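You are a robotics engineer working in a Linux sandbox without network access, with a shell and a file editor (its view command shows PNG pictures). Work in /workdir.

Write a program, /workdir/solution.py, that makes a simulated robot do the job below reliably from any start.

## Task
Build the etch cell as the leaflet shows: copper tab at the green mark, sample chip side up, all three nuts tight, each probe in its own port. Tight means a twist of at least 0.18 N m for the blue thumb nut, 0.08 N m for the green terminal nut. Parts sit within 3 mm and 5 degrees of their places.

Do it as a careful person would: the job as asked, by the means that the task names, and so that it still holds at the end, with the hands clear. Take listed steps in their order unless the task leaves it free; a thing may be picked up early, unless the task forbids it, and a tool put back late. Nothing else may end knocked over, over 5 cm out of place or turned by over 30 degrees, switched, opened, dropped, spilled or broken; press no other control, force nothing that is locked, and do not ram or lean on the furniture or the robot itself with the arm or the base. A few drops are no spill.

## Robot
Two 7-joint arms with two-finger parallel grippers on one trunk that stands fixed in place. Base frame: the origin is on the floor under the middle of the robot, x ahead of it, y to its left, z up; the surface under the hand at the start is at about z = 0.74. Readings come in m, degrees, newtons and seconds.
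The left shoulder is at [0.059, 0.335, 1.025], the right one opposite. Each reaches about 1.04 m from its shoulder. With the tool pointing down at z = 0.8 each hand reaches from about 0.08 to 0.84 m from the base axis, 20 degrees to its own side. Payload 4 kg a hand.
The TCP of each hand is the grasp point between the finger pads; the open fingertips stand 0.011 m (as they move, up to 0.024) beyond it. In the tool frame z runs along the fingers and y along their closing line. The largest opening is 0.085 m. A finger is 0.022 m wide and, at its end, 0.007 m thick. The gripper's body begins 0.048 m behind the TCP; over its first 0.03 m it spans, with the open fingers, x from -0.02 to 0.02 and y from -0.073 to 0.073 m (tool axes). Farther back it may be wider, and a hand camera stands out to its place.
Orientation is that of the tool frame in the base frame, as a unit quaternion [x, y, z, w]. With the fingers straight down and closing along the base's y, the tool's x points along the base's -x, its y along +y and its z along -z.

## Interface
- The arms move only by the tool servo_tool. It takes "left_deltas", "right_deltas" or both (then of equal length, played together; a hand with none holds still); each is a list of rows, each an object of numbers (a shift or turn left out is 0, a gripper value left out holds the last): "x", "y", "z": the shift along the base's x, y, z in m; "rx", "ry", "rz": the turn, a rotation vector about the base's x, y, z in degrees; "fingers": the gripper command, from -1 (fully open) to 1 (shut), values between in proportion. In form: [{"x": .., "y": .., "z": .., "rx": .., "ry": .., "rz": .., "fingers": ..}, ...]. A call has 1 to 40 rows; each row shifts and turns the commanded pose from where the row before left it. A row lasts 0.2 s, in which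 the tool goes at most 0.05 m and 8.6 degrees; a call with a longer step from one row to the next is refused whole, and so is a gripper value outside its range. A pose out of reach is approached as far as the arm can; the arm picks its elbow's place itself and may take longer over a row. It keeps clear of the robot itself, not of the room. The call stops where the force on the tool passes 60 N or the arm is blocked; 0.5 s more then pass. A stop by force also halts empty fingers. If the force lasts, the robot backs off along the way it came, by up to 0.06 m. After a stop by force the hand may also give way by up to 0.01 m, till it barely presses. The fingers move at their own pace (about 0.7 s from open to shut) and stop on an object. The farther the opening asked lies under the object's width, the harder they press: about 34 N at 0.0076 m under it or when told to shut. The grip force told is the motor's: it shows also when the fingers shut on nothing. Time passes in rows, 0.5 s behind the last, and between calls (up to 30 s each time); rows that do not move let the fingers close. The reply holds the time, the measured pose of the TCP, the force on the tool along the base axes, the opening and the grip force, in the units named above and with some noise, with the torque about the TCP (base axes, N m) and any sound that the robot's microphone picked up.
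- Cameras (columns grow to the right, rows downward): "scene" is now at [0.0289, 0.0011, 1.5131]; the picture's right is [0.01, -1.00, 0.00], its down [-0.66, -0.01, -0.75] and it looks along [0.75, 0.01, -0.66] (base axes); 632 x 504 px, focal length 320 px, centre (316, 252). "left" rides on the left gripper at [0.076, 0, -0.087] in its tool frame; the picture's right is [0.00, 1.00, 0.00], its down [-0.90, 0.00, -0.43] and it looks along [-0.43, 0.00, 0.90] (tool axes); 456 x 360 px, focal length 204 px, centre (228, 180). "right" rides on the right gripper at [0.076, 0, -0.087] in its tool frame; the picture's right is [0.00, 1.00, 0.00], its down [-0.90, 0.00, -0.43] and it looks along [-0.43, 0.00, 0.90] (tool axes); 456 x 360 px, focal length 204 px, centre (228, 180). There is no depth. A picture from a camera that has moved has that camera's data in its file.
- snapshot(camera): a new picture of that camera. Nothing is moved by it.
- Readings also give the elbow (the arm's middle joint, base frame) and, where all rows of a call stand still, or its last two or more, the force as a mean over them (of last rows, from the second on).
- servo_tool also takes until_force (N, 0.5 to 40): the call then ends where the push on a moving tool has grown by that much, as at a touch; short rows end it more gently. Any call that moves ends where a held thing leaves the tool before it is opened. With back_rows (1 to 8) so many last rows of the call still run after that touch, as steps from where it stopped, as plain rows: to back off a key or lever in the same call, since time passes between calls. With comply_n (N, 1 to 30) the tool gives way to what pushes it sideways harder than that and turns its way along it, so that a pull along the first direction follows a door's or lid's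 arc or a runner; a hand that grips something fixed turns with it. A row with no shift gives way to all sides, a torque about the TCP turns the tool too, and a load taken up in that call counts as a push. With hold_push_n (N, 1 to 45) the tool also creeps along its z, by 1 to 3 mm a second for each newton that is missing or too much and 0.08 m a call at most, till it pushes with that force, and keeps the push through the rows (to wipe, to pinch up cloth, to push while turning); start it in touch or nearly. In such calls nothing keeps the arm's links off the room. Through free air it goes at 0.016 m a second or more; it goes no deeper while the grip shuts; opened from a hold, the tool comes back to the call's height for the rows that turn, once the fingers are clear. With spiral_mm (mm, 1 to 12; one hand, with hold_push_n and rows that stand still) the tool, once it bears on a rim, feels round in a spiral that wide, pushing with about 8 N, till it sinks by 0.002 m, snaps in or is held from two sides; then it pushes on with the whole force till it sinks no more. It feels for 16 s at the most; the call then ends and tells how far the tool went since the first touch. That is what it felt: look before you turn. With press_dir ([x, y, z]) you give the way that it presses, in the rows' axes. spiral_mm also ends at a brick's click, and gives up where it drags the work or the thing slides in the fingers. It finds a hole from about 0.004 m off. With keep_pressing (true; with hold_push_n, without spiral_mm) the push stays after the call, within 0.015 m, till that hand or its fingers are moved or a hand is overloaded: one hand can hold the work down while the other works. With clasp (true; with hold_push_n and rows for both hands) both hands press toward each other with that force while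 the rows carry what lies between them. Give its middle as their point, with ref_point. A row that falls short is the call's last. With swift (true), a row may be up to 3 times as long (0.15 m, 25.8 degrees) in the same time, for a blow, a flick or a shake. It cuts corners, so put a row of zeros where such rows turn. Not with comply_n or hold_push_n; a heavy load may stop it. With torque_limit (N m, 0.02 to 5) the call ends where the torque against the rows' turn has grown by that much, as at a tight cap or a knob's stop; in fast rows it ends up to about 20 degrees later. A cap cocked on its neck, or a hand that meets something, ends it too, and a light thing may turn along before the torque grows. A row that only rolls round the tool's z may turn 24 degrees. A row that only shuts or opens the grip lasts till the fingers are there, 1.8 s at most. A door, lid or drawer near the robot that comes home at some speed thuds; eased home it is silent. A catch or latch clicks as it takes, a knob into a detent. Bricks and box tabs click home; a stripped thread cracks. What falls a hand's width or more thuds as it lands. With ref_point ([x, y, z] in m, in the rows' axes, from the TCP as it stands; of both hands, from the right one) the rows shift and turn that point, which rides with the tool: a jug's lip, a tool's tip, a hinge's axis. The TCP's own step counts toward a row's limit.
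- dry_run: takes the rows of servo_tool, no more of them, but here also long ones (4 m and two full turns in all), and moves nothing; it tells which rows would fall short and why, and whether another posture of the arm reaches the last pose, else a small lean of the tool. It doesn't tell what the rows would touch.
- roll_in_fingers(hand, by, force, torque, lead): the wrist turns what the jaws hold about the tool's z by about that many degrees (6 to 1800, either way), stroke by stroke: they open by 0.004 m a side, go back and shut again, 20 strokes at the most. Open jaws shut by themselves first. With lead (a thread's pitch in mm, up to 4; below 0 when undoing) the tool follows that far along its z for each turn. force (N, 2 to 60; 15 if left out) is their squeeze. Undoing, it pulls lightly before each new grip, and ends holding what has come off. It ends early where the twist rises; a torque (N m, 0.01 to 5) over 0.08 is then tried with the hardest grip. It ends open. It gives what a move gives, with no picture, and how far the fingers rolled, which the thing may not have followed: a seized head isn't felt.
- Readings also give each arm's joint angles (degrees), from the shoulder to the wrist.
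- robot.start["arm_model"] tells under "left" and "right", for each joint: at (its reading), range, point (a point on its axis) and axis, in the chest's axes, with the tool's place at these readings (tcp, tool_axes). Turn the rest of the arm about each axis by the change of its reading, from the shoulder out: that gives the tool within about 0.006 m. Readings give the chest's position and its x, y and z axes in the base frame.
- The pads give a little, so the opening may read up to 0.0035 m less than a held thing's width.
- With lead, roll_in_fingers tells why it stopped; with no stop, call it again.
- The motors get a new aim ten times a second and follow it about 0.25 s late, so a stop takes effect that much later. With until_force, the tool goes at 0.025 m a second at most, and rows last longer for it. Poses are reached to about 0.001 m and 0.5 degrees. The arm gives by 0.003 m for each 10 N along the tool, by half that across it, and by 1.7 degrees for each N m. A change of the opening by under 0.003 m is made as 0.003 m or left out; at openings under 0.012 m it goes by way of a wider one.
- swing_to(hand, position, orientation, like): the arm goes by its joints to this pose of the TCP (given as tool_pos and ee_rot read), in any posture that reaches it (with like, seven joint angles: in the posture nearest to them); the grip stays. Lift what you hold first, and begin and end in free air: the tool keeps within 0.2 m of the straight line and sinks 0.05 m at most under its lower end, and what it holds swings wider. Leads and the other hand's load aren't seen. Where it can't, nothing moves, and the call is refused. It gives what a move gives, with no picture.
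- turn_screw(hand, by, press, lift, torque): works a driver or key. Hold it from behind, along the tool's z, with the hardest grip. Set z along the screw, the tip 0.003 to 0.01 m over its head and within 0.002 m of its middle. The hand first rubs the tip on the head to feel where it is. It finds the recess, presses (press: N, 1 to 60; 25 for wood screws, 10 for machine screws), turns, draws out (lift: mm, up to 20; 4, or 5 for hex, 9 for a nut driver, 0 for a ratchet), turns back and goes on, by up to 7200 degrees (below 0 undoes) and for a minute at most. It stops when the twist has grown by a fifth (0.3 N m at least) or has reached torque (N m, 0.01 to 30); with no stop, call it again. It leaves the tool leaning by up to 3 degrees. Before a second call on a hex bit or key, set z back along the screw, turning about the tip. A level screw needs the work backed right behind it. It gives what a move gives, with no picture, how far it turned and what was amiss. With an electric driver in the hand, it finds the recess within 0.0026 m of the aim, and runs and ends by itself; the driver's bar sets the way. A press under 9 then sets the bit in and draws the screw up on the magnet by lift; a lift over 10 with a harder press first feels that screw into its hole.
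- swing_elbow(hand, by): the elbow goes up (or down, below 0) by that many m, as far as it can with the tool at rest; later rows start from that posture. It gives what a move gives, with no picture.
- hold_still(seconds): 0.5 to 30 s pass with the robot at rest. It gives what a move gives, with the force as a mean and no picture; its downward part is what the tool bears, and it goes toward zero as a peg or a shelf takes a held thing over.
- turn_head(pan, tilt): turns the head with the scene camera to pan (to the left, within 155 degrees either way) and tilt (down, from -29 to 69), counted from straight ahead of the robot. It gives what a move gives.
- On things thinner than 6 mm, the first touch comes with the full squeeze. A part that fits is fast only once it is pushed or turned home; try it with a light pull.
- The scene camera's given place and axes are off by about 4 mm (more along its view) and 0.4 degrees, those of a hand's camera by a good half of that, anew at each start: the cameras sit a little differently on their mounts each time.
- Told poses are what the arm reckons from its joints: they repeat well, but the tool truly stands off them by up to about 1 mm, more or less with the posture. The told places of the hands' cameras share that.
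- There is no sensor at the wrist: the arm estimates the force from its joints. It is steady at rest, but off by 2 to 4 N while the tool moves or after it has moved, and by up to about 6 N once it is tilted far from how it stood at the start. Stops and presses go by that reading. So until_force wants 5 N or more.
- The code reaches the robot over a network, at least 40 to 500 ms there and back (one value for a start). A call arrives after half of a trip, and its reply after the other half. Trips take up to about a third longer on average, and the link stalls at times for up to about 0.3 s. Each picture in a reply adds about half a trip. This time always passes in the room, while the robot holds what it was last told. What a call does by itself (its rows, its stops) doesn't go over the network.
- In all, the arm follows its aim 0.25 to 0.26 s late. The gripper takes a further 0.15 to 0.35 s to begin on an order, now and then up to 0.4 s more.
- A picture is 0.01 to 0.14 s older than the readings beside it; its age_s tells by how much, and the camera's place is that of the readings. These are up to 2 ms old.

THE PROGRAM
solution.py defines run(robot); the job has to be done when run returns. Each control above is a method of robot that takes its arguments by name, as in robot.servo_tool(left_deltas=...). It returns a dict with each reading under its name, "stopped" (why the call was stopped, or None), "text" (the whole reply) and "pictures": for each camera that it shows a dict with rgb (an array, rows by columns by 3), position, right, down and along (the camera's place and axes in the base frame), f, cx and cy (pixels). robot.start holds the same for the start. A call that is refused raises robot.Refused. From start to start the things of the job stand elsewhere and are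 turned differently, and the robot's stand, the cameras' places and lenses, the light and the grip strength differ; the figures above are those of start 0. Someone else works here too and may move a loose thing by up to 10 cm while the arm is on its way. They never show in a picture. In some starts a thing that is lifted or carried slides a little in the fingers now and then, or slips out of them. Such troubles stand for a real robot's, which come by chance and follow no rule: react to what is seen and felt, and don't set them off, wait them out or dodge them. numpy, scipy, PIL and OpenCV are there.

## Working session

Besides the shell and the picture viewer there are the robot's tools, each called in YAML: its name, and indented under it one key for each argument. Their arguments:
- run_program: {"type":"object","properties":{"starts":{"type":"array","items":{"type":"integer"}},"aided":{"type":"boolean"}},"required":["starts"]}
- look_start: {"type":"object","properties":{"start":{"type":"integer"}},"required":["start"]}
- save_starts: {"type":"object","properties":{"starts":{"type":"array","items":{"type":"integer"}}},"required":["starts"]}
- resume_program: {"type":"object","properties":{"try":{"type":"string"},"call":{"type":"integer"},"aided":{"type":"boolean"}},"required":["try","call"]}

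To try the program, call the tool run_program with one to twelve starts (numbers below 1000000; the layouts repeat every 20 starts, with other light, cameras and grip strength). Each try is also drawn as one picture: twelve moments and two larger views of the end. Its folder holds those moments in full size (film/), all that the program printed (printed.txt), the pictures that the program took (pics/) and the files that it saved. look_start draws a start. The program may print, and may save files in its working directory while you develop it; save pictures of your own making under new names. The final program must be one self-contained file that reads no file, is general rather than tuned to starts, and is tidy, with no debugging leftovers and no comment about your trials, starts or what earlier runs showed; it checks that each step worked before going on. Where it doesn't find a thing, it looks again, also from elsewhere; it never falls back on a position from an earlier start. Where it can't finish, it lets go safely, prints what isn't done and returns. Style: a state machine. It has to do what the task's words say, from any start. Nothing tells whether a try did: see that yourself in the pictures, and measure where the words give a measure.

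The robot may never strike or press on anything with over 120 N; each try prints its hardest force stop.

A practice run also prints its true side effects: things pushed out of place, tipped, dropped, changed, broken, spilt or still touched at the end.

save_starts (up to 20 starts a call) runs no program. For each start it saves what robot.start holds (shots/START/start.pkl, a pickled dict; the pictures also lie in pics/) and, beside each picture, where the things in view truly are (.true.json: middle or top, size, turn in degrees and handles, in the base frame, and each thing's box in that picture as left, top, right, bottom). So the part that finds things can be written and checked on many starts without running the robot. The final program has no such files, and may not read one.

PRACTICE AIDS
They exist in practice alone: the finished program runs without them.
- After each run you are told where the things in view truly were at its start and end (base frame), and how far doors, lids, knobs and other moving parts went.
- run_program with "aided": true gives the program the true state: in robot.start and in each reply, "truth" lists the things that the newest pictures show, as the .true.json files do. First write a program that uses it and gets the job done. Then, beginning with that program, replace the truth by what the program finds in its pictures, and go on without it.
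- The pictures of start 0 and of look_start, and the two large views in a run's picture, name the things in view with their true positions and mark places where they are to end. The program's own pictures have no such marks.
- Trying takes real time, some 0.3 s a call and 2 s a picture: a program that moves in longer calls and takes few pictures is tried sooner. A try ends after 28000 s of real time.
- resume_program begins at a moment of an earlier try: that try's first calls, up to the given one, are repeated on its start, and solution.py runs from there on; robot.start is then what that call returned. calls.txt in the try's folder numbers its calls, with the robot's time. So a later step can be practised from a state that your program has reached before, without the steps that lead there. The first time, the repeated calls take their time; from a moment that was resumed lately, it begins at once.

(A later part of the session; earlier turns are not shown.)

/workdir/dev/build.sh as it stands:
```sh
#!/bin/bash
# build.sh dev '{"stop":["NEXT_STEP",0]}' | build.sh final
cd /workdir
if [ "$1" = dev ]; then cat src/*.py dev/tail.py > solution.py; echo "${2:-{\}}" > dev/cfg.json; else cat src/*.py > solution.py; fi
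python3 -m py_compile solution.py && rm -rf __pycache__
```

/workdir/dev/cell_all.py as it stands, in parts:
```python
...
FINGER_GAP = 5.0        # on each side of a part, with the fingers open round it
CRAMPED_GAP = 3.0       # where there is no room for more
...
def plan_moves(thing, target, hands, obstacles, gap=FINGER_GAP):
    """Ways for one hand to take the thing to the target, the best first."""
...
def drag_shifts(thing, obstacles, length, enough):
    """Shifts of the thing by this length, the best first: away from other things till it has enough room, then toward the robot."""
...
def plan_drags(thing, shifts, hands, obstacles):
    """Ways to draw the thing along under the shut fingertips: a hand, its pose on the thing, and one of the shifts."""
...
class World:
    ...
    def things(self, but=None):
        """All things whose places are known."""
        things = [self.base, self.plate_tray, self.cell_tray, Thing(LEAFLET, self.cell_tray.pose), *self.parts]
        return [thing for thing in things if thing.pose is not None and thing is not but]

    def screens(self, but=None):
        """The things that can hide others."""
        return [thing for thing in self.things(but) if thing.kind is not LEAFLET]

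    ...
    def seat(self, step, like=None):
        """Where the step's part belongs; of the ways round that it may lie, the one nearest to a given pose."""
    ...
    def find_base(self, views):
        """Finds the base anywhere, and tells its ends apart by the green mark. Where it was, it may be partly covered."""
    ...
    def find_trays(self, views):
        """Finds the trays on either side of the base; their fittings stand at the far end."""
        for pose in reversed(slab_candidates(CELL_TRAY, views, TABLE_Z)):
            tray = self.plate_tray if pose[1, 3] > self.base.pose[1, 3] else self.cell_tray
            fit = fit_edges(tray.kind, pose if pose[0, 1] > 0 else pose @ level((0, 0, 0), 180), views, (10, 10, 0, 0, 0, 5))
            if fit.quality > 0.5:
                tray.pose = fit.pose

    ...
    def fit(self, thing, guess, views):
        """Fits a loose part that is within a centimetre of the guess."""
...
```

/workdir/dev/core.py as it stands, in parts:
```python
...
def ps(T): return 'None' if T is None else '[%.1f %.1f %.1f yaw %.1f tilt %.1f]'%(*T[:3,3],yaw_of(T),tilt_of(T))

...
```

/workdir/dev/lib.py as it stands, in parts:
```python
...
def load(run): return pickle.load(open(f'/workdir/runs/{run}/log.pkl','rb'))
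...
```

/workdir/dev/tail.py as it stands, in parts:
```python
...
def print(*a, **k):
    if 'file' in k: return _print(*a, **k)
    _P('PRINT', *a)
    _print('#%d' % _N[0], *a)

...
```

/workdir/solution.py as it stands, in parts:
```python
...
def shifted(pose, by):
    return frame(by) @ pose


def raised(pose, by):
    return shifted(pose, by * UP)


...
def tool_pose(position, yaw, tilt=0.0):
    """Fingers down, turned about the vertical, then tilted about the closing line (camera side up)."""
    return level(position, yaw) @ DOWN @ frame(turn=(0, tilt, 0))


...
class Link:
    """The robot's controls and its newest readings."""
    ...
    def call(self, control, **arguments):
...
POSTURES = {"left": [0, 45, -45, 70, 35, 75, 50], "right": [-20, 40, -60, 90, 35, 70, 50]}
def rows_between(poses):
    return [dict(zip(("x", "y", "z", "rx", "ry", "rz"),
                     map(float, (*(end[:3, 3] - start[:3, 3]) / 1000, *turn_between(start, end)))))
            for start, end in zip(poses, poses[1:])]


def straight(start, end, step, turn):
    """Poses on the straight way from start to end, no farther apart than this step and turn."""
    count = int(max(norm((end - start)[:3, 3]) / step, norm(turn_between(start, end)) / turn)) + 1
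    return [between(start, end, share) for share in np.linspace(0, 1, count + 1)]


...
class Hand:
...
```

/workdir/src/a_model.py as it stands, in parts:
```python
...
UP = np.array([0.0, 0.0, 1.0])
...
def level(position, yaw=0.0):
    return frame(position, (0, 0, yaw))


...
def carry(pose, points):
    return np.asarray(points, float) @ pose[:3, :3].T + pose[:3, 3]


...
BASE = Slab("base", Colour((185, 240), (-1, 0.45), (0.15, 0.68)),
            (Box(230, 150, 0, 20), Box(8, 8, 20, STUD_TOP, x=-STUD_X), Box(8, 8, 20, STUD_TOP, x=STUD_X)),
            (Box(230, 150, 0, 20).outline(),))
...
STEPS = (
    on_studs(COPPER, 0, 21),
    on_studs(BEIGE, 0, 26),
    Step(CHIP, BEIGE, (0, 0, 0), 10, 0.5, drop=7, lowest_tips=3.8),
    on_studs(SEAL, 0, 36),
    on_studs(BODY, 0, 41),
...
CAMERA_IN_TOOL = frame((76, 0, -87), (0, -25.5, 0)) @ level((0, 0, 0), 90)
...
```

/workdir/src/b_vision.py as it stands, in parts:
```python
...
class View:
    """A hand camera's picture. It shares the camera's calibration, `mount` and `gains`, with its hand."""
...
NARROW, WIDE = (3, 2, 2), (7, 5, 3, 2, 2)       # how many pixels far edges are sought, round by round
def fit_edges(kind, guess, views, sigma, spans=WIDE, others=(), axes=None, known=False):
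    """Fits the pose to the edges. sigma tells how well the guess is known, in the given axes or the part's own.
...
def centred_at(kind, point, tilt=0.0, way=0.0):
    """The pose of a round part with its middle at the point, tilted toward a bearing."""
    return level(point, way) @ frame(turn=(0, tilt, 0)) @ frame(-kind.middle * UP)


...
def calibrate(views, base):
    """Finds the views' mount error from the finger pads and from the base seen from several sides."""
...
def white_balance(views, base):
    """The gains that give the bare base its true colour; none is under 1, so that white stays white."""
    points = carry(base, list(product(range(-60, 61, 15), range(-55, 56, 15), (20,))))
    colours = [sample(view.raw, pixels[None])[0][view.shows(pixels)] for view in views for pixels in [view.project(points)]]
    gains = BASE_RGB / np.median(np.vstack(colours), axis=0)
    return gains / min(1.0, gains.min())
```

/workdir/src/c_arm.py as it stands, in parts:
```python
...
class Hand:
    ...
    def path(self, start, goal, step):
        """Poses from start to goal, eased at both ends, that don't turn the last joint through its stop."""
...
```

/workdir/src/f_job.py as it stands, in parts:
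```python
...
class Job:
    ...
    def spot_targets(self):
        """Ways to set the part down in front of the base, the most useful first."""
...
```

View /workdir/pics/a.png

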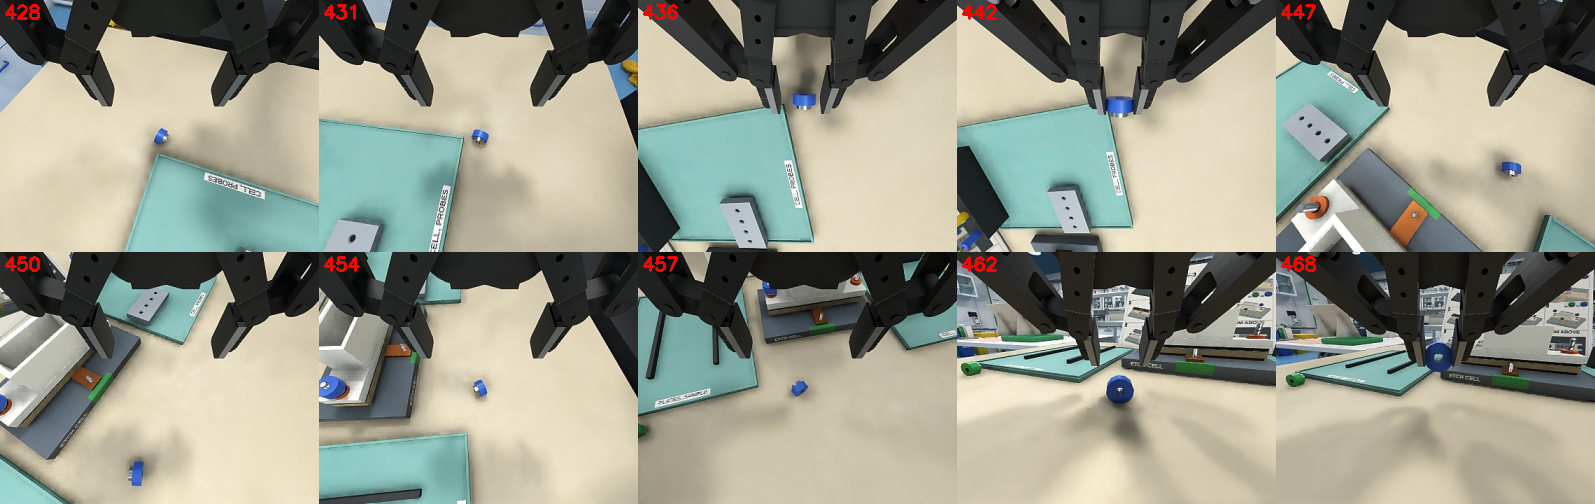

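```bash
cd /workdir; cat src/*.py > solution.py; cat >> solution.py <<'EOF'


def run(robot):
    link = Link(robot)
    print(robot.start.get("text", "")[:100])
    def show(r, tag):
        known = ('left', 'chest', 'head', 'right_wrist', 'right_grasp')
        print(tag, ' | '.join(l for l in r['text'].split('\n') if not l.startswith(known))[:900])
    r = link.call("hold_still", seconds=0.5); show(r, 'start')
    link.readings["arm_model"] = {n: {"point": [[0, 0, 0], [0.059, s * 0.335, 0]]} for n, s in (("left", 1), ("right", -1))}
    hand = Hand(link, "right")
    if r["time_s"] > 1300:
        for by in (720,):
            r = link.call("roll_in_fingers", hand="right", by=by, lead=1.25, torque=0.3); show(r, 'roll')
            link.call("snapshot", camera="right")
    else:
        for tag, d in (("up", (0, 0, 50)), ("out", (50, 0, 0)), ("right", (0, -50, 0))):
            r = link.call("dry_run", right_deltas=rows_between([hand.pose, shifted(hand.pose, d)])); print(tag, r["text"][:500])
        r = link.call("servo_tool", right_deltas=rows_between(straight(hand.pose, raised(hand.pose, 50), 15, 5))); show(r, 'up')
        link.call("snapshot", camera="scene")
        pose = tool_pose((470, 100, 930), -90)
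        r = link.call("swing_to", hand="right", position=(pose[:3, 3] / 1000).tolist(), orientation=Rotation.from_matrix(pose[:3, :3]).as_quat().tolist(), like=POSTURES["right"]); show(r, 'swing')
        link.call("snapshot", camera="scene")
EOF
python3 -m py_compile solution.py; rm -rf __pycache__; python3 -c "
import pickle,glob
s=pickle.load(open(glob.glob('/workdir/shots/*/start.pkl')[0],'rb')); import pprint; pprint.pprint(s['arm_model'],width=200)"
```

```text
{'left': {'at': [15.04, 21.31, -23.72, 75.57, 8.42, 84.83, 141.89],
          'axis': [[0.0, 0.0, -1.0], [0.2596, 0.9657, 0.0], [0.351, -0.0943, 0.9316], [0.5996, 0.7868, -0.1462], [0.784, -0.6142, -0.0902], [0.6167, 0.7872, -0.0004], [-0.0002, -0.0003, -1.0]],
          'point': [[0.06, 0.33, -0.1284], [0.0614, 0.3352, 0.0], [0.1369, 0.3215, 0.196], [0.2069, 0.2966, 0.3929], [0.3665, 0.1636, 0.3751], [0.4495, 0.0984, 0.3655], [0.4493, 0.0982, 0.198]],
          'range': [[-175.0, 175.0], [-126.0, 126.0], [-175.0, 175.0], [2.0, 145.0], [-175.0, 175.0], [-117.0, 117.0], [-175.0, 175.0]],
          'slides': [False, False, False, False, False, False, False],
          'tcp': [0.4493, 0.0982, 0.056],
          'tool_axes': [[-1.0, -0.0007, 0.0002], [-0.0007, 1.0, -0.0003], [-0.0002, -0.0003, -1.0]]},
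 'right': {'at': [-30.12, 39.67, -60.59, 80.7, 34.45, 79.28, 149.14],
           'axis': [[0.0, 0.0, 1.0], [0.5018, 0.865, 0.0], [-0.5522, 0.3204, -0.7697], [-0.3336, 0.7612, 0.5561], [-0.8433, -0.5047, 0.185], [-0.5135, 0.8581, 0.0003], [-0.0007, -0.0007, 1.0]],
           'point': [[0.06, -0.33, -0.1284],
                     [0.0573, -0.3347, 0.0],
                     [0.1703, -0.4076, 0.1619],
                     [0.2843, -0.4701, 0.3274],
                     [0.4579, -0.3601, 0.2924],
                     [0.5472, -0.3065, 0.2728],
                     [0.5472, -0.3062, 0.1054]],
           'range': [[-175.0, 175.0], [-126.0, 126.0], [-175.0, 175.0], [2.0, 145.0], [-175.0, 175.0], [-117.0, 117.0], [-175.0, 175.0]],
           'slides': [False, False, False, False, False, False, False],
           'tcp': [0.5473, -0.3061, -0.0367],
           'tool_axes': [[-1.0, -0.0007, -0.0007], [-0.0007, 1.0, 0.0007], [0.0007, 0.0007, -1.0]]}}
```

resume_program:
  try: "046_start1178"
  call: 469

```text
start 1178: the program ran to its end; ended at 992 s after 8 calls; force stops 0; side effects: w cell nut1 is still touched; picture: runs/047_start1178/film.png
truly, at the start (base frame, m): etch cell base middle [0.646, 0.068, 0.779], turned -93.0 degrees; copper contact plate middle [0.571, 0.335, 0.765], turned -90.0 degrees; beige sample plate middle [0.672, 0.335, 0.761], turned -90.0 degrees; purple chip sample middle [0.525, 0.255, 0.753], turned -90.0 degrees; black seal plate middle [0.75, 0.335, 0.758], turned -90.0 degrees; white cell body middle [0.685, -0.195, 0.775], turned -90.0 degrees; orange spacer ring middle [0.607, -0.233, 0.75], turned -176.0 degrees; orange spacer ring middle [0.521, -0.169, 0.75], turned 57.0 degrees; grey cell lid middle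 [0.595, -0.133, 0.756], turned -90.0 degrees; red counter electrode middle [0.762, -0.217, 0.787], turned -90.0 degrees; blue reference electrode middle [0.762, -0.129, 0.787], turned -90.0 degrees; black heat probe middle [0.762, -0.261, 0.787], turned -90.0 degrees; yellow gas tube middle [0.762, -0.173, 0.787], turned -90.0 degrees; blue thumb nut middle [0.536, -0.287, 0.756], turned 22.0 degrees; blue thumb nut middle [0.464, -0.315, 0.752], turned -12.0 degrees; green terminal nut middle [0.466, 0.399, 0.75], turned -78.0 degrees
truly, at the end (base frame, m): etch cell base middle [0.646, 0.068, 0.779], turned -93.0 degrees; copper contact plate middle [0.622, 0.07, 0.77], turned -93.0 degrees; beige sample plate middle [0.647, 0.068, 0.771], turned -93.0 degrees; purple chip sample middle [0.647, 0.068, 0.771], turned -91.0 degrees; black seal plate middle [0.646, 0.068, 0.778], turned -92.0 degrees; white cell body middle [0.646, 0.069, 0.808], turned -93.0 degrees; orange spacer ring middle [0.642, -0.017, 0.795], turned -161.0 degrees; orange spacer ring middle [0.65, 0.154, 0.795], turned 132.0 degrees; grey cell lid middle [0.595, -0.133, 0.756], turned -90.0 degrees; red counter electrode middle [0.762, -0.217, 0.787], turned -90.0 degrees; blue reference electrode middle [0.762, -0.129, 0.787], turned -90.0 degrees; black heat probe middle [0.762, -0.261, 0.787], turned -90.0 degrees; yellow gas tube middle [0.762, -0.173, 0.787], turned -90.0 degrees; blue thumb nut middle [0.65, 0.154, 0.806], turned 55.0 degrees; blue thumb nut middle [0.47, 0.098, 0.907], turned 164.0 degrees; green terminal nut middle [0.466, 0.399, 0.75], turned -78.0 degrees
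time_s: 978.1
left_tool_pos: [0.4206, 0.5203, 0.98]
left_ee_rot: [-0.706, 0.708, 0.0, 0.0]
left_cont
start time_s: 979.2 | right_tool_pos: [0.4498, 0.1441, 0.8539] | right_ee_rot: [-0.17, 0.909, 0.067, 0.375] | right_contact_force: [-2.6, -0.8, 0.1] | right_mean force: [-2.44, -0.73, 0.03] | right_opening: 0.0248 | right_joint angles: [94.2, 48.4, 45.5, 109.1, -25.5, -0.3, 156.7] | right_elbow: [0.044, -0.013, 1.301]
up right hand would fall short: row 1 (row 1: the arm would meet the robot's body; short by 0.049 m and 0.0 degrees; another posture of the arm reaches the last pose)
out every row is in reach
right every row is in reach
up time_s: 980.4 | right_tool_pos: [0.4498, 0.1442, 0.8564] | right_ee_rot: [-0.169, 0.909, 0.067, 0.375] | right_contact_force: [-2.4, -0.4, 0.0] | right_opening: 0.0248 | right_joint angles: [94.4, 48.1, 45.7, 109.0, -25.4, 0.0, 156.7] | right_elbow: [0.0429, -0.014, 1.302] | right hand out of reach, approached as far as the arm can: row 1 (row 1: the arm would meet the robot's body; short by 0.011 m and 0.0 degrees) | right joints allow a turn about the tool's z of: [360.0, -10.0]
swing time_s: 991.4 | right_tool_pos: [0.4706, 0.1001, 0.9302] | right_ee_rot: [0.706, 0.708, -0.002, 0.002] | right_contact_force: [-1.2, -0.1, -0.1] | right_opening: 0.0248 | right_joint angles: [20.9, 62.9, -76.0, 60.2, 59.9, 92.5, 11.8] | right_elbow: [0.4109, -0.207, 1.2222]
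```

```bash
cd /workdir; ls runs/*/log.txt | awk -F/ '{print $2}' | tr '\n' ' '; echo; for f in $(ls runs/03[4-8]*/log.txt | tail -14); do echo "$f"; grep " roll_ " $f | sed 's/.*#\([0-9]*\) .* roll_ \(.\) .* j \(\[[^]]*\]\).*/\2\3/' | tr -d ' ' | tr '\n' ' ' | cut -c1-420; echo; done
```

```text
005_start6 006_start0 007_start2 008_start2 009_start2 010_start2 011_start2 012_start2 013_start2 014_start2 015_start2 016_start2 017_start2 018_start20 018_start21 018_start22 018_start23 018_start25 018_start26 018_start35 018_start39 019_start101 019_start104 019_start105 019_start106 019_start108 019_start109 019_start110 019_start111 019_start112 019_start113 019_start114 019_start118 020_start101 020_start102 020_start104 020_start105 020_start106 020_start108 020_start110 020_start112 020_start113 020_start115 020_start118 021_start40 021_start41 021_start43 021_start44 021_start45 021_start46 021_start48 021_start49 021_start50 021_start52 021_start57 021_start58 022_start60 022_start62 022_start66 022_start67 022_start71 022_start72 022_start73 022_start74 022_start75 022_start76 022_start77 022_start79 023_start100 023_start107 024_start120 024_start121 024_start122 024_start123 024_start125 024_start127 024_start128 024_start131 024_start133 024_start134 024_start136 024_start137 026_start141 026_start143 026_start146 026_start149 026_start152 026_start153 026_start156 028_start161 028_start163 028_start165 028_start167 028_start169 028_start171 028_start173 028_start177 029_start171 030_start177 031_start80 031_start83 031_start84 031_start85 031_start86 031_start88 031_start89 031_start90 031_start91 031_start92 031_start94 031_start99 032_start99 033_start89 038_start212 038_start213 038_start214 038_start231 038_start250 038_start257 038_start263 038_start264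 038_start265 038_start266 038_start268 038_start279 043_start0 044_start231 044_start257 044_start263 044_start264 044_start266 044_start268 044_start80 044_start90 045_start268 
runs/038_start212/log.txt
l[17,60,-18,49,16,72,58] l[19,60,-14,50,12,71,58] l[19,60,-14,49,12,71,59] l[17,60,-19,50,17,71,83] l[20,59,-11,50,10,70,47] r[24,57,14,54,-13,70,-101] r[26,56,18,56,-17,68,-100] r[23,56,10,56,-9,67,-61] r[11,58,-18,55,16,69,56] r[9,63,-47,63,44,70,113] r[10,61,-41,63,39,67,116] r[12,61,-37,63,35,66,118] r[13,60,-34,63,32,65,119] r[13,60,-34,63,32,65,120] r[13,59,-32,63,30,64,120] r[14,59,-32,64,30,64,121] r[14,59,-3

runs/038_start213/log.txt
r[34,61,11,44,-10,74,-101] r[35,61,14,45,-13,74,-99] r[35,61,15,45,-13,74,-99] r[25,62,-15,45,14,74,52] r[25,62,-15,45,14,73,51] r[29,50,25,72,-21,61,-92] r[28,50,23,71,-19,62,-93] r[28,50,22,73,-19,60,-93] r[7,51,-18,71,16,60,48] r[7,50,-17,71,15,59,45] r[6,57,-41,74,39,63,106] r[8,56,-38,74,36,61,108] r[8,55,-35,74,33,60,109] r[9,55,-35,74,33,60,110] r[9,55,-34,74,33,60,110] r[9,55,-34,74,32,60,110] r[9,55,-33,74,3

runs/038_start214/log.txt
l[21,60,-21,50,19,72,66] l[22,59,-17,51,16,70,68] l[22,60,-16,50,15,71,68] l[22,60,-17,51,16,70,70] l[21,60,-17,50,16,71,72] r[24,51,16,68,-15,62,-97] r[26,51,20,69,-18,62,-94] r[26,51,20,68,-19,63,-94] r[8,52,-16,68,14,61,40] r[9,52,-14,67,13,61,34] l[22,66,-44,51,41,73,140] l[23,65,-39,52,38,72,141] l[24,65,-37,51,35,72,143] l[24,64,-35,52,34,71,143] l[25,64,-34,52,33,70,143] l[25,64,-34,51,32,71,144] l[25,64,-33,5

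runs/038_start231/log.txt
l[16,58,-19,54,17,69,57] l[18,58,-16,53,14,70,57] l[18,58,-15,54,13,69,58] l[20,57,-11,55,10,67,41] l[17,58,-16,54,14,68,63] r[27,54,16,61,-14,67,-102] r[29,54,19,62,-17,66,-100] r[29,55,20,61,-18,67,-99] r[16,54,-9,62,8,64,13] r[12,55,-18,61,17,65,52] l[16,65,-46,58,44,71,141] l[17,64,-42,58,40,69,143] l[18,63,-40,58,37,69,144] l[18,63,-40,59,38,68,144] l[18,63,-39,58,37,68,145] l[18,63,-37,59,35,67,145] l[18,62,-37

runs/038_start250/log.txt
l[19,64,-16,39,15,78,60] l[20,64,-13,38,11,78,61] l[20,63,-12,41,11,76,61] l[20,63,-9,42,9,75,46] l[19,64,-14,41,13,76,72] r[22,61,13,45,-12,74,-103] r[23,61,16,45,-15,74,-101] r[24,60,17,47,-16,72,-101] r[13,61,-14,45,13,73,50] r[13,62,-13,45,12,73,49] r[10,66,-46,56,44,72,116] r[11,64,-40,56,38,70,118] r[13,63,-36,56,35,69,120] r[14,62,-33,56,31,68,122] r[12,64,-40,56,38,69,152] r[12,64,-39,56,37,69,148] 

runs/038_start257/log.txt
l[6,54,-20,62,18,66,63] l[8,55,-17,61,16,66,64] l[8,54,-17,63,15,64,64] l[7,54,-19,63,17,64,72] l[7,54,-19,63,17,64,73] r[29,64,6,37,-5,78,-99] r[30,64,12,38,-11,78,-98] r[31,64,14,39,-12,77,-97] r[23,64,-14,39,13,77,55] r[23,65,-14,39,13,77,58] l[5,62,-46,67,43,67,140] l[6,61,-43,67,41,66,141] l[7,60,-41,67,39,65,142] l[7,60,-41,67,39,65,142] l[7,60,-40,68,38,64,142] l[7,60,-40,67,38,64,142] l[8,60,-40,67,38,65,143]

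runs/038_start263/log.txt
l[19,60,-17,49,17,72,56] l[20,60,-14,49,13,71,58] l[20,60,-13,49,13,71,58] l[19,60,-17,49,15,71,72] l[19,60,-17,49,16,71,74] r[26,54,16,60,-13,66,-101] r[27,55,19,58,-17,69,-99] r[27,55,19,59,-18,68,-98] r[11,56,-18,59,16,66,50] r[11,56,-17,59,15,66,49] l[19,66,-43,52,41,72,142] l[20,65,-39,52,37,71,143] l[21,65,-37,53,35,71,144] l[21,65,-36,53,35,70,144] l[21,64,-35,53,34,70,145] l[21,64,-34,53,33,70,146] l[21,64,-3

runs/038_start264/log.txt
l[12,57,-20,57,18,69,59] l[14,57,-16,56,15,69,60] l[14,55,-16,60,15,64,60] l[13,56,-19,58,18,67,74] l[12,56,-19,59,18,66,75] r[30,56,15,57,-14,68,-106] r[32,55,19,59,-17,66,-104] r[32,56,20,57,-17,68,-104] r[17,57,-16,57,14,67,43] r[17,57,-15,57,14,67,40] l[16,58,-31,65,30,63,151] l[15,59,-32,65,31,63,150] l[14,59,-35,65,34,64,149] l[14,60,-36,65,34,64,148] l[13,60,-37,65,36,64,148] l[15,59,-33,65,32,63,130] l[15,59,

runs/038_start265/log.txt
l[17,59,-19,50,17,72,57] l[18,58,-15,54,14,68,58] l[18,57,-14,55,14,67,58] l[17,58,-16,53,15,69,66] l[17,59,-17,53,16,69,70] r[29,53,17,63,-14,65,-102] r[29,53,19,63,-18,65,-100] r[30,53,21,66,-18,63,-99] r[13,54,-17,63,16,64,45] r[13,54,-17,63,15,64,44] l[15,65,-47,59,44,71,146] l[16,64,-43,59,41,70,148] l[17,63,-41,59,39,69,148] l[18,62,-37,59,36,67,128] l[18,62,-37,60,35,67,127] 

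runs/038_start266/log.txt
r[30,65,9,35,-7,79,-100] r[30,66,12,34,-11,80,-98] r[31,64,13,38,-12,77,-98] r[24,65,-13,36,12,78,55] r[24,66,-13,36,12,78,54] r[24,55,24,60,-21,67,-91] r[22,55,21,59,-19,68,-93] r[20,55,15,60,-13,66,-73] r[5,56,-19,60,17,66,61] r[4,60,-43,68,40,65,113] r[5,60,-40,68,38,64,115] r[6,59,-37,68,36,63,116] r[7,58,-34,68,33,63,117] r[7,58,-34,68,33,62,118] r[6,59,-36,69,35,62,136] r[6,59,-37,68,35,62,136] 

runs/038_start268/log.txt
l[16,57,-19,55,17,68,57] l[18,57,-16,55,15,68,58] l[20,57,-10,56,9,67,37] l[16,58,-19,55,17,68,75] r[28,52,16,65,-14,64,-101] r[30,53,20,63,-17,65,-100] r[30,54,20,63,-18,65,-99] r[11,54,-20,63,18,65,57] r[11,54,-20,63,18,64,56] r[10,62,-47,66,45,68,100] r[12,60,-42,66,40,66,102] r[13,59,-37,66,35,64,105] r[14,59,-35,67,34,63,106] r[15,58,-33,67,32,62,107] r[15,58,-33,66,32,63,107] r[15,58,-32,67,31,62,107] r[16,58,-

runs/038_start279/log.txt
r[35,65,9,35,-8,79,-105] r[36,64,12,38,-12,77,-103] r[37,64,14,38,-12,77,-103] r[29,66,-12,35,11,78,50] r[29,66,-12,35,11,79,49] r[31,51,24,69,-22,62,-96] r[30,51,22,69,-20,61,-96] r[30,51,22,69,-19,61,-97] r[12,52,-15,67,13,61,35] r[12,52,-16,67,14,61,39] r[8,62,-48,69,46,67,101] r[10,59,-42,69,40,64,104] r[11,58,-38,70,36,63,106] r[13,58,-35,69,33,62,108] r[13,57,-34,69,33,62,108] r[13,57,-33,69,32,62,109] r[14,57,
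```

resume_program:
  try: "046_start1086"
  call: 570

```text
start 1086: the program ran to its end; ended at 1106 s after 8 calls; force stops 0; side effects: none; picture: runs/048_start1086/film.png
truly, at the start (base frame, m): etch cell base middle [0.668, -0.092, 0.779], turned -90.0 degrees; copper contact plate middle [0.553, 0.298, 0.761], turned 98.0 degrees; beige sample plate middle [0.672, 0.185, 0.761], turned -90.0 degrees; purple chip sample middle [0.525, 0.105, 0.753], turned -90.0 degrees; black seal plate middle [0.75, 0.185, 0.758], turned -90.0 degrees; white cell body middle [0.685, -0.345, 0.775], turned -90.0 degrees; orange spacer ring middle [0.6, -0.373, 0.75], turned -90.0 degrees; orange spacer ring middle [0.6, -0.429, 0.75], turned -90.0 degrees; grey cell lid middle [0.595, -0.283, 0.756], turned -90.0 degrees; red counter electrode middle [0.762, -0.367, 0.787], turned -90.0 degrees; blue reference electrode middle [0.762, -0.279, 0.787], turned -90.0 degrees; black heat probe middle [0.762, -0.411, 0.787], turned -90.0 degrees; yellow gas tube middle [0.762, -0.323, 0.787], turned -90.0 degrees; blue thumb nut middle [0.515, -0.336, 0.756], turned 99.0 degrees; blue thumb nut middle [0.613, -0.527, 0.748], turned -94.0 degrees; green terminal nut middle [0.813, 0.155, 0.75], turned 78.0 degrees
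truly, at the end (base frame, m): etch cell base middle [0.668, -0.092, 0.779], turned -90.0 degrees; copper contact plate middle [0.669, 0.154, 0.773], turned -1.0 degrees; beige sample plate middle [0.706, 0.183, 0.761], turned -90.0 degrees; purple chip sample middle [0.67, -0.092, 0.766], turned -90.0 degrees; black seal plate middle [0.753, 0.185, 0.758], turned -90.0 degrees; white cell body middle [0.668, -0.092, 0.798], turned -90.0 degrees; orange spacer ring middle [0.6, -0.373, 0.75], turned -90.0 degrees; orange spacer ring middle [0.65, -0.438, 0.75], turned -87.0 degrees; grey cell lid middle [0.595, -0.283, 0.756], turned -90.0 degrees; red counter electrode middle [0.762, -0.367, 0.787], turned -90.0 degrees; blue reference electrode middle [0.762, -0.279, 0.787], turned -90.0 degrees; black heat probe middle [0.762, -0.411, 0.787], turned -90.0 degrees; yellow gas tube middle [0.762, -0.323, 0.787], turned -90.0 degrees; blue thumb nut middle [0.515, -0.336, 0.756], turned 99.0 degrees; green terminal nut middle [0.813, 0.155, 0.75], turned 78.0 degrees; plate parts board middle [0.638, 0.184, 0.748], turned -90.0 degrees
time_s: 1091.7
left_tool_pos: [0.4197, 0.52, 0.9802]
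left_ee_rot: [-0.707, 0.707, -0.002, -0.001]
le
start time_s: 1093.0 | right_tool_pos: [0.6663, -0.186, 0.8407] | right_ee_rot: [-0.384, 0.923, 0.002, 0.006] | right_contact_force: [-0.7, 0.8, -1.7] | right_mean force: [-0.67, 0.79, -1.75] | right_opening: 0.037 | right_joint angles: [-10.3, 86.3, -106.2, 60.5, 95.0, 105.3, 175.1] | right_elbow: [0.4698, -0.4181, 1.058]
up right hand would fall short: row 1 (row 1: joint 7 at its end (1 is at the shoulder); short by 0.038 m and 0.0 degrees; another posture of the arm reaches the last pose)
out right hand would fall short: row 1 (row 1: joint 7 at its end (1 is at the shoulder); short by 0.049 m and 0.0 degrees; another posture of the arm reaches the last pose)
right right hand would fall short: row 1 (row 1: joint 7 at its end (1 is at the shoulder); short by 0.043 m and 0.0 degrees; another posture of the arm reaches the last pose)
up time_s: 1095.2 | right_tool_pos: [0.6655, -0.1876, 0.853] | right_ee_rot: [-0.384, 0.923, 0.002, 0.006] | right_contact_force: [0.4, 0.7, -1.9] | right_opening: 0.037 | right_joint angles: [-10.2, 85.6, -107.5, 60.0, 95.1, 106.7, 175.3] | right_elbow: [0.4701, -0.417, 1.0629] | right hand out of reach, approached as far as the arm can: row 2 (row 2: joint 7 at its end (1 is at the shoulder); short by 0.013 m and 0.0 degrees) | right joints allow a turn about the tool's z of: [350.0, 0.0]
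swing time_s: 1105.0 | right_tool_pos: [0.4702, 0.0998, 0.9299] | right_ee_rot: [0.708, 0.707, -0.001, 0.002] | right_contact_force: [0.2, -0.2, -1.5] | right_opening: 0.037 | right_joint angles: [20.8, 63.3, -77.0, 60.5, 60.7, 92.8, 11.0] | right_elbow: [0.4119, -0.207, 1.22]
```

```bash
cd /workdir; dev/build.sh final; grep -n "def apart" -A4 src/a_model.py; grep -n "^class View" -A48 src/b_vision.py; grep -n "^def fit_edges" -A62 src/b_vision.py; grep -n "^NARROW\|^WIDE" src/b_vision.py; grep -h "out of reach" runs/0[2-4]*/log.txt | cut -c1-230 | sort | uniq -c | sort -rn | head -20
```

```text
92:def apart(first, second):
93-    """The distance of two poses in the table's plane."""
94-    return norm(first[:2, 3] - second[:2, 3])
95-
96-
16:class View:
17-    """A hand camera's picture. It shares the camera's calibration, `mount` and `gains`, with its hand."""
18-
19-    def __init__(self, picture, tcp, mount, gains, opening):
20-        self.raw = cv2.GaussianBlur(np.float32(picture["rgb"]), (0, 0), 0.6)
21-        self.focal = picture["f"]
22-        self.centre = np.array([picture["cx"], picture["cy"]]) - 0.5
23-        axes = np.array([picture["right"], picture["down"], picture["along"]]).T
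24-        self.tool = frame(tcp, Rotation.from_matrix(axes @ CAMERA_IN_TOOL[:3, :3].T).as_rotvec(degrees=True))
25-        self.told = self.tool @ CAMERA_IN_TOOL
26-        self.mount, self.gains = mount, gains
27-        self.balance()
28-        self.free = np.zeros(self.rgb.shape[:2], np.float32)
29-        self.free[2:-2, 2:-2] = 1
30-        for hull in gripper_hulls(opening):
31-            corners = cv2.convexHull(np.int32(np.round(self.project(carry(self.tool, hull)))))
32-            cv2.fillConvexPoly(self.free, corners, 0)
33-        self.free = cv2.erode(self.free, np.ones((3, 3), np.uint8))
34-
35-    def balance(self):
36-        """Takes the camera's colour cast out of the picture, as far as it is known by now."""
37-        self.rgb, self.masks = np.minimum(self.raw * self.gains, 255), {}
38-
39-    def camera(self, mount=None):
40-        mount = self.mount if mount is None else mount
41-        return self.told @ frame(mount[:3], mount[3:])
42-
43-    @property
44-    def eye(self):
45-        return self.camera()[:3, 3]
46-
47-    def project(self, points, mount=None):
48-        local = carry(inv(self.camera(mount)), points)
49-        return local[..., :2] / np.maximum(local[..., 2:], 1.0) * self.focal + self.centre
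50-
51-    def on_plane(self, pixel, z):
52-        ray = self.camera()[:3, :3] @ np.append((pixel - self.centre) / self.focal, 1)
53-        return self.eye + ray * (z - self.eye[2]) / min(ray[2], -1e-6)
54-
55-    def scale(self, point):
56-        """Pixels per millimetre at a point."""
57-        return self.focal / max(carry(inv(self.camera()), point)[2], 1.0)
58-
59-    def shows(self, pixels):
60-        return sample(self.free, pixels[None])[0] > 0.99
61-
62-    def colours(self, points):
63-        """The HSV colours at those of the points that are in view."""
64-        pixels = self.project(points)
262:def fit_edges(kind, guess, views, sigma, spans=WIDE, others=(), axes=None, known=False):
263-    """Fits the pose to the edges. sigma tells how well the guess is known, in the given axes or the part's own.
264-
265-    Unless it is known what part this is, its colour has to suit too.
266-    """
267-    axes = guess if axes is None else axes
268-    slab = isinstance(kind, Slab)
269-
270-    def pose_at(v):
271-        return axes @ frame(v[:3], v[3:]) @ inv(axes) @ guess
272-
273-    x = np.zeros(6)
274-    for span in spans:
275-        found = [(slab_edges if slab else round_edges)(kind, pose_at(x), view, span, others) for view in views]
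276-        if sum(len(edges.points) for edges in found) < (20 if slab else 8):
277-            return Fit(guess, 0.0)
278-        x = solve(lambda v: np.concatenate([e.misses(pose_at(v)) / e.noise for e in found]),
279-                  x, np.zeros(6), sigma, trust=1.0 if slab else 0.3)
280-    pose = pose_at(x)
281-    close = sum(np.sum(np.abs(edges.misses(pose)) < 0.7 + edges.noise) for edges in found)
282-    share = close / sum(edges.sought for edges in found)
283-    colour = face_match(kind, pose, views, others) / 0.5 if slab else round_match(kind, pose, views) / 0.4
284-    return Fit(pose, share * (1.0 if known else min(1.0, colour)))
285-
286-
287-def fit_slab(kind, guess, views, others):
288-    """Fits a slab that lies flat or leans on something."""
289-    flat = fit_edges(kind, level(guess[:3, 3], yaw_of(guess)), views, (10, 10, 8, 0, 0, 5), others=others)
290-    fits = [fit_edges(kind, pose, views, (10, 10, 8, 4, 4, 5), others=others) for pose in (guess, flat.pose)]
291-    if 0.25 < best_of(fits).quality < 0.75:
292-        starts = [turned(guess, lean * guess[:3, 1], middle_of(kind, guess)) for lean in (-14, 0, 14)]
293-        fits += [fit_edges(kind, pose, views, (10, 10, 8, 6, 6, 5), (12, 9, *WIDE), others) for pose in starts]
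294-    fit = best_of(fits)
295-    return fit if fit.quality > flat.quality + 0.02 or tilt_of(fit.pose) < 5 else flat
296-
297-
298-def lid_side(pose, views):
299-    """Which of its sides the lid at this pose shows."""
300-    return max(LID_SIDES, key=lambda side: fit_slab(side, pose, views, ()).quality)
301-
302-
303-WORKSPACE = ((230, -700), (870, 700))
304-
305-
306-def top_view(kind, views, z, xs, ys):
307-    """The views blended on a level plane: where they show it, the slab's colour there and the edges' tensor."""
308-    grid = np.dstack([*np.meshgrid(xs, ys), np.full((len(ys), len(xs)), z)])
309-    total, weights = 0.0, 0.0
310-    for view in views:
311-        pixels = view.project(grid)
312-        top = sample(view.rgb, pixels)
313-        weight = cv2.erode(np.float32(sample(view.free, pixels) > 0.99), np.ones((3, 3), np.uint8))
314-        weight *= np.float32((view.eye[2] - z) / norm(grid - view.eye, axis=2)) ** 10
315-        along_x, along_y = (cv2.Sobel(top, cv2.CV_32F, *order, scale=0.2) for order in ((1, 0), (0, 1)))
316-        tensor = [np.sum(a * b, axis=2) for a, b in ((along_x, along_x), (along_x, along_y), (along_y, along_y))]
317-        total = total + weight * np.float32([surface_match(kind, to_hsv(top)), *tensor])
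318-        weights = weights + weight
319-    return np.float32(weights > 0), *(total / np.maximum(weights, 1e-12))
320-
321-
322-def slab_candidates(kind, views, z, count=4):
323-    """Rough poses of a slab whose underside is near z, by matching its outline in a top view."""
324-    cell = 4.0
259:NARROW, WIDE = (3, 2, 2), (7, 5, 3, 2, 2)       # how many pixels far edges are sought, round by round
```

```bash
cd /workdir/dev; grep -n "^def calibrate" -A40 ../src/b_vision.py | head -70; cat > t50.py <<'EOF'
from core import *
run='/workdir/runs/046_start1086'
snaps=[int(l.split()[0]) for l in open(run+'/calls.txt') if 'snapshot' in l]
fs=dict(zip(snaps,sorted(f for f in glob.glob(run+'/pics/*.json') if not os.path.basename(f).startswith('000'))))
mounts={h:np.zeros(6) for h in ('left','right')}; gains={h:np.ones(3,np.float32) for h in mounts}; HE={h:0 for h in mounts}
def V(n,opening=85):
    j=json.load(open(fs[n])); h='left' if 'left' in fs[n] else 'right'
    j['rgb']=cv2.imread(fs[n][:-4]+'png')[...,::-1]
    R=np.array([j['right'],j['down'],j['along']]).T@CAMERA_IN_TOOL[:3,:3].T
    v=View(j,1000*np.array(j['position'])-R@np.array([76,0,-87.])-HE[h]*UP,mounts[h],gains[h],opening); v.n=n; return v
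base=level((668,-92,740),-90)
for h,ns in (('left',snaps[4:8]),('right',snaps[12:16])):
    vs=[V(n) for n in ns]; f=calibrate(vs,base); gains[h][:]=white_balance(vs,f.pose); HE[h]=f.pose[2,3]-740
    print(h,ns,[os.path.basename(fs[n]) for n in ns],mounts[h],ps(f.pose),f.quality)
def world():
    w=World(); w.base.pose=base.copy(); w.plate_tray.pose=level((638,184,740),-90); w.cell_tray.pose=level((638,-345,740),-90)
    for st,t in list(zip(STEPS,w.parts))[:9]: t.pose=w.seat(st); t.seated=True
    return w
if __name__=='__main__':
  for ns in ((477,480),(578,581),(596,599),(603,606),(610,613),(667,670)):
    vs=[V(n) for n in ns]; w=world()
    others=w.screens(but=w.base)
    for spans in (NARROW,WIDE):
        f=fit_edges(BASE,base,[vs[-1]],(3,3,.3,0,0,1),spans,others,known=True); print(ns,'single',ps(f.pose),'%.2f'%f.quality)
    f=fit_edges(BASE,base,vs,(3,3,.3,0,0,1),WIDE,others,known=True); print(ns,'both',ps(f.pose),'%.2f'%f.quality)
    t=time.time(); print('   find',w.find_base(vs),ps(w.base.pose),'%.1fs'%(time.time()-t))
EOF
python3 t50.py
```

```text
692:def calibrate(views, base):
693-    """Finds the views' mount error from the finger pads and from the base seen from several sides."""
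694-    mount = views[0].mount
695-    x = np.zeros(6)
696-    for span in (9, 6, 4, 3, 2, 2):
697-        pads = [pad_edges(view, span) for view in views]
698-        pose = base @ level(x[:3], x[5])
699-        edges = [slab_edges(BASE, pose, view, span) for view in views]
700-
701-        def residuals(v):
702-            moved = base @ level(v[:3], v[5])
703-            return np.concatenate([e.misses(moved, v[6:]) / e.noise for e in edges]
704-                                  + [e.misses(e.view.tool, v[6:]) / e.noise for e in pads])
705-
706-        result = solve(residuals, np.append(x, mount), np.zeros(12), (20, 20, 3, 0, 0, 5, 3, 3, 3, 0.3, 0.3, 0.3), 4)
707-        x, mount[:] = result[:6], result[6:]
708-    pose = base @ level(x[:3], x[5])
709-    close = sum(np.sum(np.abs(e.misses(pose)) < 0.7 + e.noise) for e in edges)
710-    return Fit(pose, close / max(sum(e.sought for e in edges), 1))
711-
712-
713-def white_balance(views, base):
714-    """The gains that give the bare base its true colour; none is under 1, so that white stays white."""
715-    points = carry(base, list(product(range(-60, 61, 15), range(-55, 56, 15), (20,))))
716-    colours = [sample(view.raw, pixels[None])[0][view.shows(pixels)] for view in views for pixels in [view.project(points)]]
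717-    gains = BASE_RGB / np.median(np.vstack(colours), axis=0)
718-    return gains / min(1.0, gains.min())
left [19, 22, 25, 28] ['024_left.json', '028_left.json', '032_left.json', '036_left.json'] [-3.83  2.27  2.06 -0.15 -0.11  0.09] [669.4 -92.0 739.0 yaw -89.9 tilt 0.0] 0.9796672828096118
right [46, 49, 52, 55] ['060_right.json', '064_right.json', '068_right.json', '072_right.json'] [-0.07  0.88  0.29 -0.06  0.04 -0.24] [668.3 -92.3 738.9 yaw -89.8 tilt 0.0] 0.9710391822827938
(477, 480) single [667.5 -93.6 739.5 yaw -89.7 tilt 0.0] 1.00
(477, 480) single [667.5 -93.6 739.5 yaw -89.7 tilt 0.0] 1.00
(477, 480) both [667.7 -93.6 739.3 yaw -89.7 tilt 0.0] 1.00
   find True [667.7 -93.6 739.3 yaw -89.7 tilt 0.0] 1.1s
(578, 581) single [665.6 -91.5 740.0 yaw -86.8 tilt 0.0] 0.81
(578, 581) single [665.9 -97.5 740.0 yaw -86.8 tilt 0.0] 0.79
(578, 581) both [666.1 -97.1 739.6 yaw -86.8 tilt 0.0] 0.73
   find True [666.7 -106.8 739.5 yaw -86.8 tilt 0.0] 1.1s
(596, 599) single [666.7 -92.0 740.5 yaw -89.5 tilt 0.0] 0.38
(596, 599) single [664.3 -93.2 739.9 yaw -87.9 tilt 0.0] 0.75
(596, 599) both [664.1 -96.1 740.2 yaw -87.7 tilt 0.0] 0.71
   find True [664.6 -108.1 739.9 yaw -87.7 tilt 0.0] 1.1s
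(603, 606) single [665.8 -93.9 738.9 yaw -88.7 tilt 0.0] 0.55
(603, 606) single [664.9 -99.3 739.1 yaw -87.9 tilt 0.0] 0.87
(603, 606) both [664.9 -99.3 739.4 yaw -87.9 tilt 0.0] 0.83
   find True [665.3 -110.0 739.4 yaw -87.8 tilt 0.0] 1.1s
(610, 613) single [665.1 -91.9 739.0 yaw -88.6 tilt 0.0] 0.65
(610, 613) single [664.4 -99.1 739.7 yaw -87.9 tilt 0.0] 0.93
(610, 613) both [664.7 -99.6 739.6 yaw -87.9 tilt 0.0] 0.85
   find True [665.1 -109.3 739.5 yaw -87.9 tilt 0.0] 1.1s
(667, 670) single [668.9 -91.8 740.0 yaw -92.0 tilt 0.0] 0.12
(667, 670) single [662.7 -94.5 740.1 yaw -90.2 tilt 0.0] 0.18
(667, 670) both [665.8 -94.4 739.5 yaw -91.9 tilt 0.0] 0.20
   find True [652.9 -109.6 740.2 yaw -82.6 tilt 0.0] 1.1s
```

```bash
cd /workdir/dev; cat > t51.py <<'EOF'
from t50 import *
import pickle
S=pickle.load(open(sorted(glob.glob('/workdir/shots/*/start.pkl'))[0],'rb'))
class R: start=S
link=Link(R); hands=[Hand(link,n) for n in ('left','right')]
for name,ns in (('first',snaps[0:4]+snaps[8:12]),('survey2',(633,636,639,642,647,650,653,656)),('survey3',(730,733,736,739,744,747,750,753))):
    w=world(); vs=[V(n) for n in ns]; w.find_base(vs); w.find_trays(vs)
    print(name,ps(w.base.pose),ps(w.plate_tray.pose),ps(w.cell_tray.pose),'leaflet corner',carry(w.cell_tray.pose,(-288-220,186,0)))
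    nut=w.parts[9]; nut.pose=centred_at(nut.kind,np.array((813,155,751.)),90)
    for pair in ((709,712),(716,719)):
        f=w.fit(nut,nut.pose,[V(n) for n in pair]); nut.pose=f.pose
        job=Job(R); job.world=w; job.thing=nut; job.step=STEPS[9]
        n=[len(list(islice(plan_moves(nut,t,hands,w.things(but=nut),g),5))) for g in (FINGER_GAP,CRAMPED_GAP) for t in job.spot_targets()]
        obstacles=w.things(but=nut); shifts=drag_shifts(nut,obstacles,20,20)[:3]
        print('  ',ps(f.pose),'q%.2f'%f.quality,'plans',n,'drags',len(list(islice(plan_drags(nut,shifts,hands,obstacles),20))),np.round(shifts))
EOF
python3 t51.py; grep -n "green" /workdir/runs/038_start266/log.txt | grep "^[0-9]*:==" | head -20; grep -h "found .*tray\|found leaflet" /workdir/runs/038_start266/log.txt
```

```text
left [19, 22, 25, 28] ['024_left.json', '028_left.json', '032_left.json', '036_left.json'] [-3.83  2.27  2.06 -0.15 -0.11  0.09] [669.4 -92.0 739.0 yaw -89.9 tilt 0.0] 0.9796672828096118
right [46, 49, 52, 55] ['060_right.json', '064_right.json', '068_right.json', '072_right.json'] [-0.07  0.88  0.29 -0.06  0.04 -0.24] [668.3 -92.3 738.9 yaw -89.8 tilt 0.0] 0.9710391822827938
first [668.6 -91.9 741.0 yaw -89.9 tilt 0.0] [640.6 185.4 740.0 yaw -90.1 tilt 0.0] [640.4 -344.0 740.0 yaw -89.8 tilt 0.0] leaflet corner [824.8  164.58 740.  ]
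   [805.5 157.0 750.7 yaw -100.9 tilt 90.0] q0.98 plans [0, 5, 0, 5] drags 20 [[-10. -17.   0.]
 [ -5.  19.   0.]
 [-10.  17.   0.]]
   [805.9 157.3 750.7 yaw -103.6 tilt 90.0] q0.98 plans [0, 5, 0, 5] drags 20 [[ -5.  19.   0.]
 [-10. -17.   0.]
 [-10.  17.   0.]]
survey2 [653.0 -110.5 740.3 yaw -82.7 tilt 0.0] [641.2 185.1 740.0 yaw -89.9 tilt 0.0] [641.9 -353.0 740.0 yaw -88.2 tilt 0.0] leaflet corner [811.96 160.59 740.  ]
   [805.5 157.0 750.7 yaw -100.9 tilt 90.0] q0.98 plans [0, 0, 0, 0] drags 0 [[-17. -10.   0.]
 [-19.  -5.   0.]
 [-14. -14.   0.]]
   [805.9 157.3 750.7 yaw -103.6 tilt 90.0] q0.98 plans [0, 0, 0, 0] drags 0 [[-17. -10.   0.]
 [-19.  -5.   0.]
 [-14. -14.   0.]]
survey3 [653.3 -111.1 740.9 yaw -82.9 tilt 0.0] [640.6 185.6 740.0 yaw -90.0 tilt 0.0] [641.9 -353.8 740.0 yaw -88.2 tilt 0.0] leaflet corner [812.21 159.7  740.  ]
   [805.5 157.0 750.7 yaw -100.9 tilt 90.0] q0.98 plans [0, 0, 0, 0] drags 0 [[-17. -10.   0.]
 [-19.  -5.   0.]
 [-14. -14.   0.]]
   [805.9 157.3 750.7 yaw -103.6 tilt 90.0] q0.98 plans [0, 0, 0, 0] drags 0 [[-17. -10.   0.]
 [-19.  -5.   0.]
 [-14. -14.   0.]]
907:== LOCATE green terminal nut call 575 real 2251
915:== CHOOSE green terminal nut call 583 real 2265
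917:== PICK green terminal nut call 584 real 2267
929:== SET_DOWN green terminal nut call 594 real 2282
937:== LOCATE green terminal nut call 601 real 2301
946:== CHOOSE green terminal nut call 610 real 2316
948:== PICK green terminal nut call 611 real 2317
960:== SET_DOWN green terminal nut call 621 real 2332
968:== LOCATE green terminal nut call 628 real 2352
976:== CHOOSE green terminal nut call 636 real 2365
978:== PICK green terminal nut call 637 real 2366
990:== ALIGN green terminal nut call 647 real 2381
1005:== INSERT green terminal nut call 656 real 2401
1010:== TIGHTEN green terminal nut call 660 real 2418
1163:== CHECK green terminal nut call 805 real 3428
1174:== NEXT_STEP green terminal nut call 813 real 3443
    found plate tray [639.8 185.5 740.0 y-90.2 t0.0]
    found cell tray [641.2 -344.0 740.0 y-89.8 t0.0]
    found leaflet [641.2 -344.0 740.0 y-89.8 t0.0]
```

```bash
cd /workdir/dev; cat > t52.py <<'EOF'
from t50 import *
import pickle
S=pickle.load(open(sorted(glob.glob('/workdir/shots/*/start.pkl'))[0],'rb'))
class R: start=S
link=Link(R); hands=[Hand(link,n) for n in ('left','right')]
for dx in (0,-2,-4,-6,-8,-10,-12):
    w=world(); w.plate_tray.pose=level((640.6,185.4,740),-90); w.cell_tray.pose=level((640.4+dx,-344,740),-90)
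    nut=w.parts[9]; nut.pose=centred_at(nut.kind,np.array((813,155,751.)),90)
    f=w.fit(nut,nut.pose,[V(n) for n in (709,712)]); nut.pose=f.pose
    job=Job(R); job.world=w; job.thing=nut; job.step=STEPS[9]
    n=[len(list(islice(plan_moves(nut,t,hands,w.things(but=nut),g),12))) for g in (FINGER_GAP,CRAMPED_GAP) for t in job.spot_targets()]
    obstacles=w.things(but=nut); shifts=drag_shifts(nut,obstacles,20,20)[:3]
    print(dx,'plans',n,'drags',len(list(islice(plan_drags(nut,shifts,hands,obstacles),20))))
EOF
python3 t52.py; grep -h -A1 "found plate tray" /workdir/runs/0[234]*/log.txt | grep -v "^--" | sed 's/.*\[//; s/ y/ /; s/ t.*//' | paste - - | python3 -c "
import sys,numpy as np
a=np.array([[float(x) for x in l.split()] for l in sys.stdin if len(l.split())==8])
d=a[:,:2]-a[:,4:6]; print(len(a)); print('dist',np.percentile(np.hypot(*d.T),[0,5,50,95,100])); b=np.degrees(np.arctan2(d[:,1],d[:,0]))-180
print('bearing',np.percentile(b,[0,5,50,95,100])); print('cell yaw',np.percentile(a[:,7],[0,5,50,95,100])); print('diff',np.percentile(a[:,7]-b,[0,5,50,95,100])); print('x',np.percentile(a[:,4],[0,5,50,95,100]))"
```

```text
left [19, 22, 25, 28] ['024_left.json', '028_left.json', '032_left.json', '036_left.json'] [-3.83  2.27  2.06 -0.15 -0.11  0.09] [669.4 -92.0 739.0 yaw -89.9 tilt 0.0] 0.9796672828096118
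right [46, 49, 52, 55] ['060_right.json', '064_right.json', '068_right.json', '072_right.json'] [-0.07  0.88  0.29 -0.06  0.04 -0.24] [668.3 -92.3 738.9 yaw -89.8 tilt 0.0] 0.9710391822827938
0 plans [0, 12, 0, 12] drags 20
-2 plans [0, 12, 0, 12] drags 20
-4 plans [0, 12, 0, 12] drags 20
-6 plans [0, 12, 0, 12] drags 20
-8 plans [0, 12, 0, 12] drags 20
-10 plans [0, 8, 0, 9] drags 12
-12 plans [0, 3, 0, 4] drags 6
177
dist [526.70459463 529.10205632 542.80074613 564.2077204  576.42436624]
bearing [-90.73331241 -90.1305296  -89.89197641 -89.13957902 -87.49918213]
cell yaw [-90.6 -90.2 -90.  -89.3 -89.1]
diff [-2.56114381 -0.89815596 -0.12161697  0.67606771  1.19484308]
x [639.1 639.7 640.5 641.7 649. ]
```

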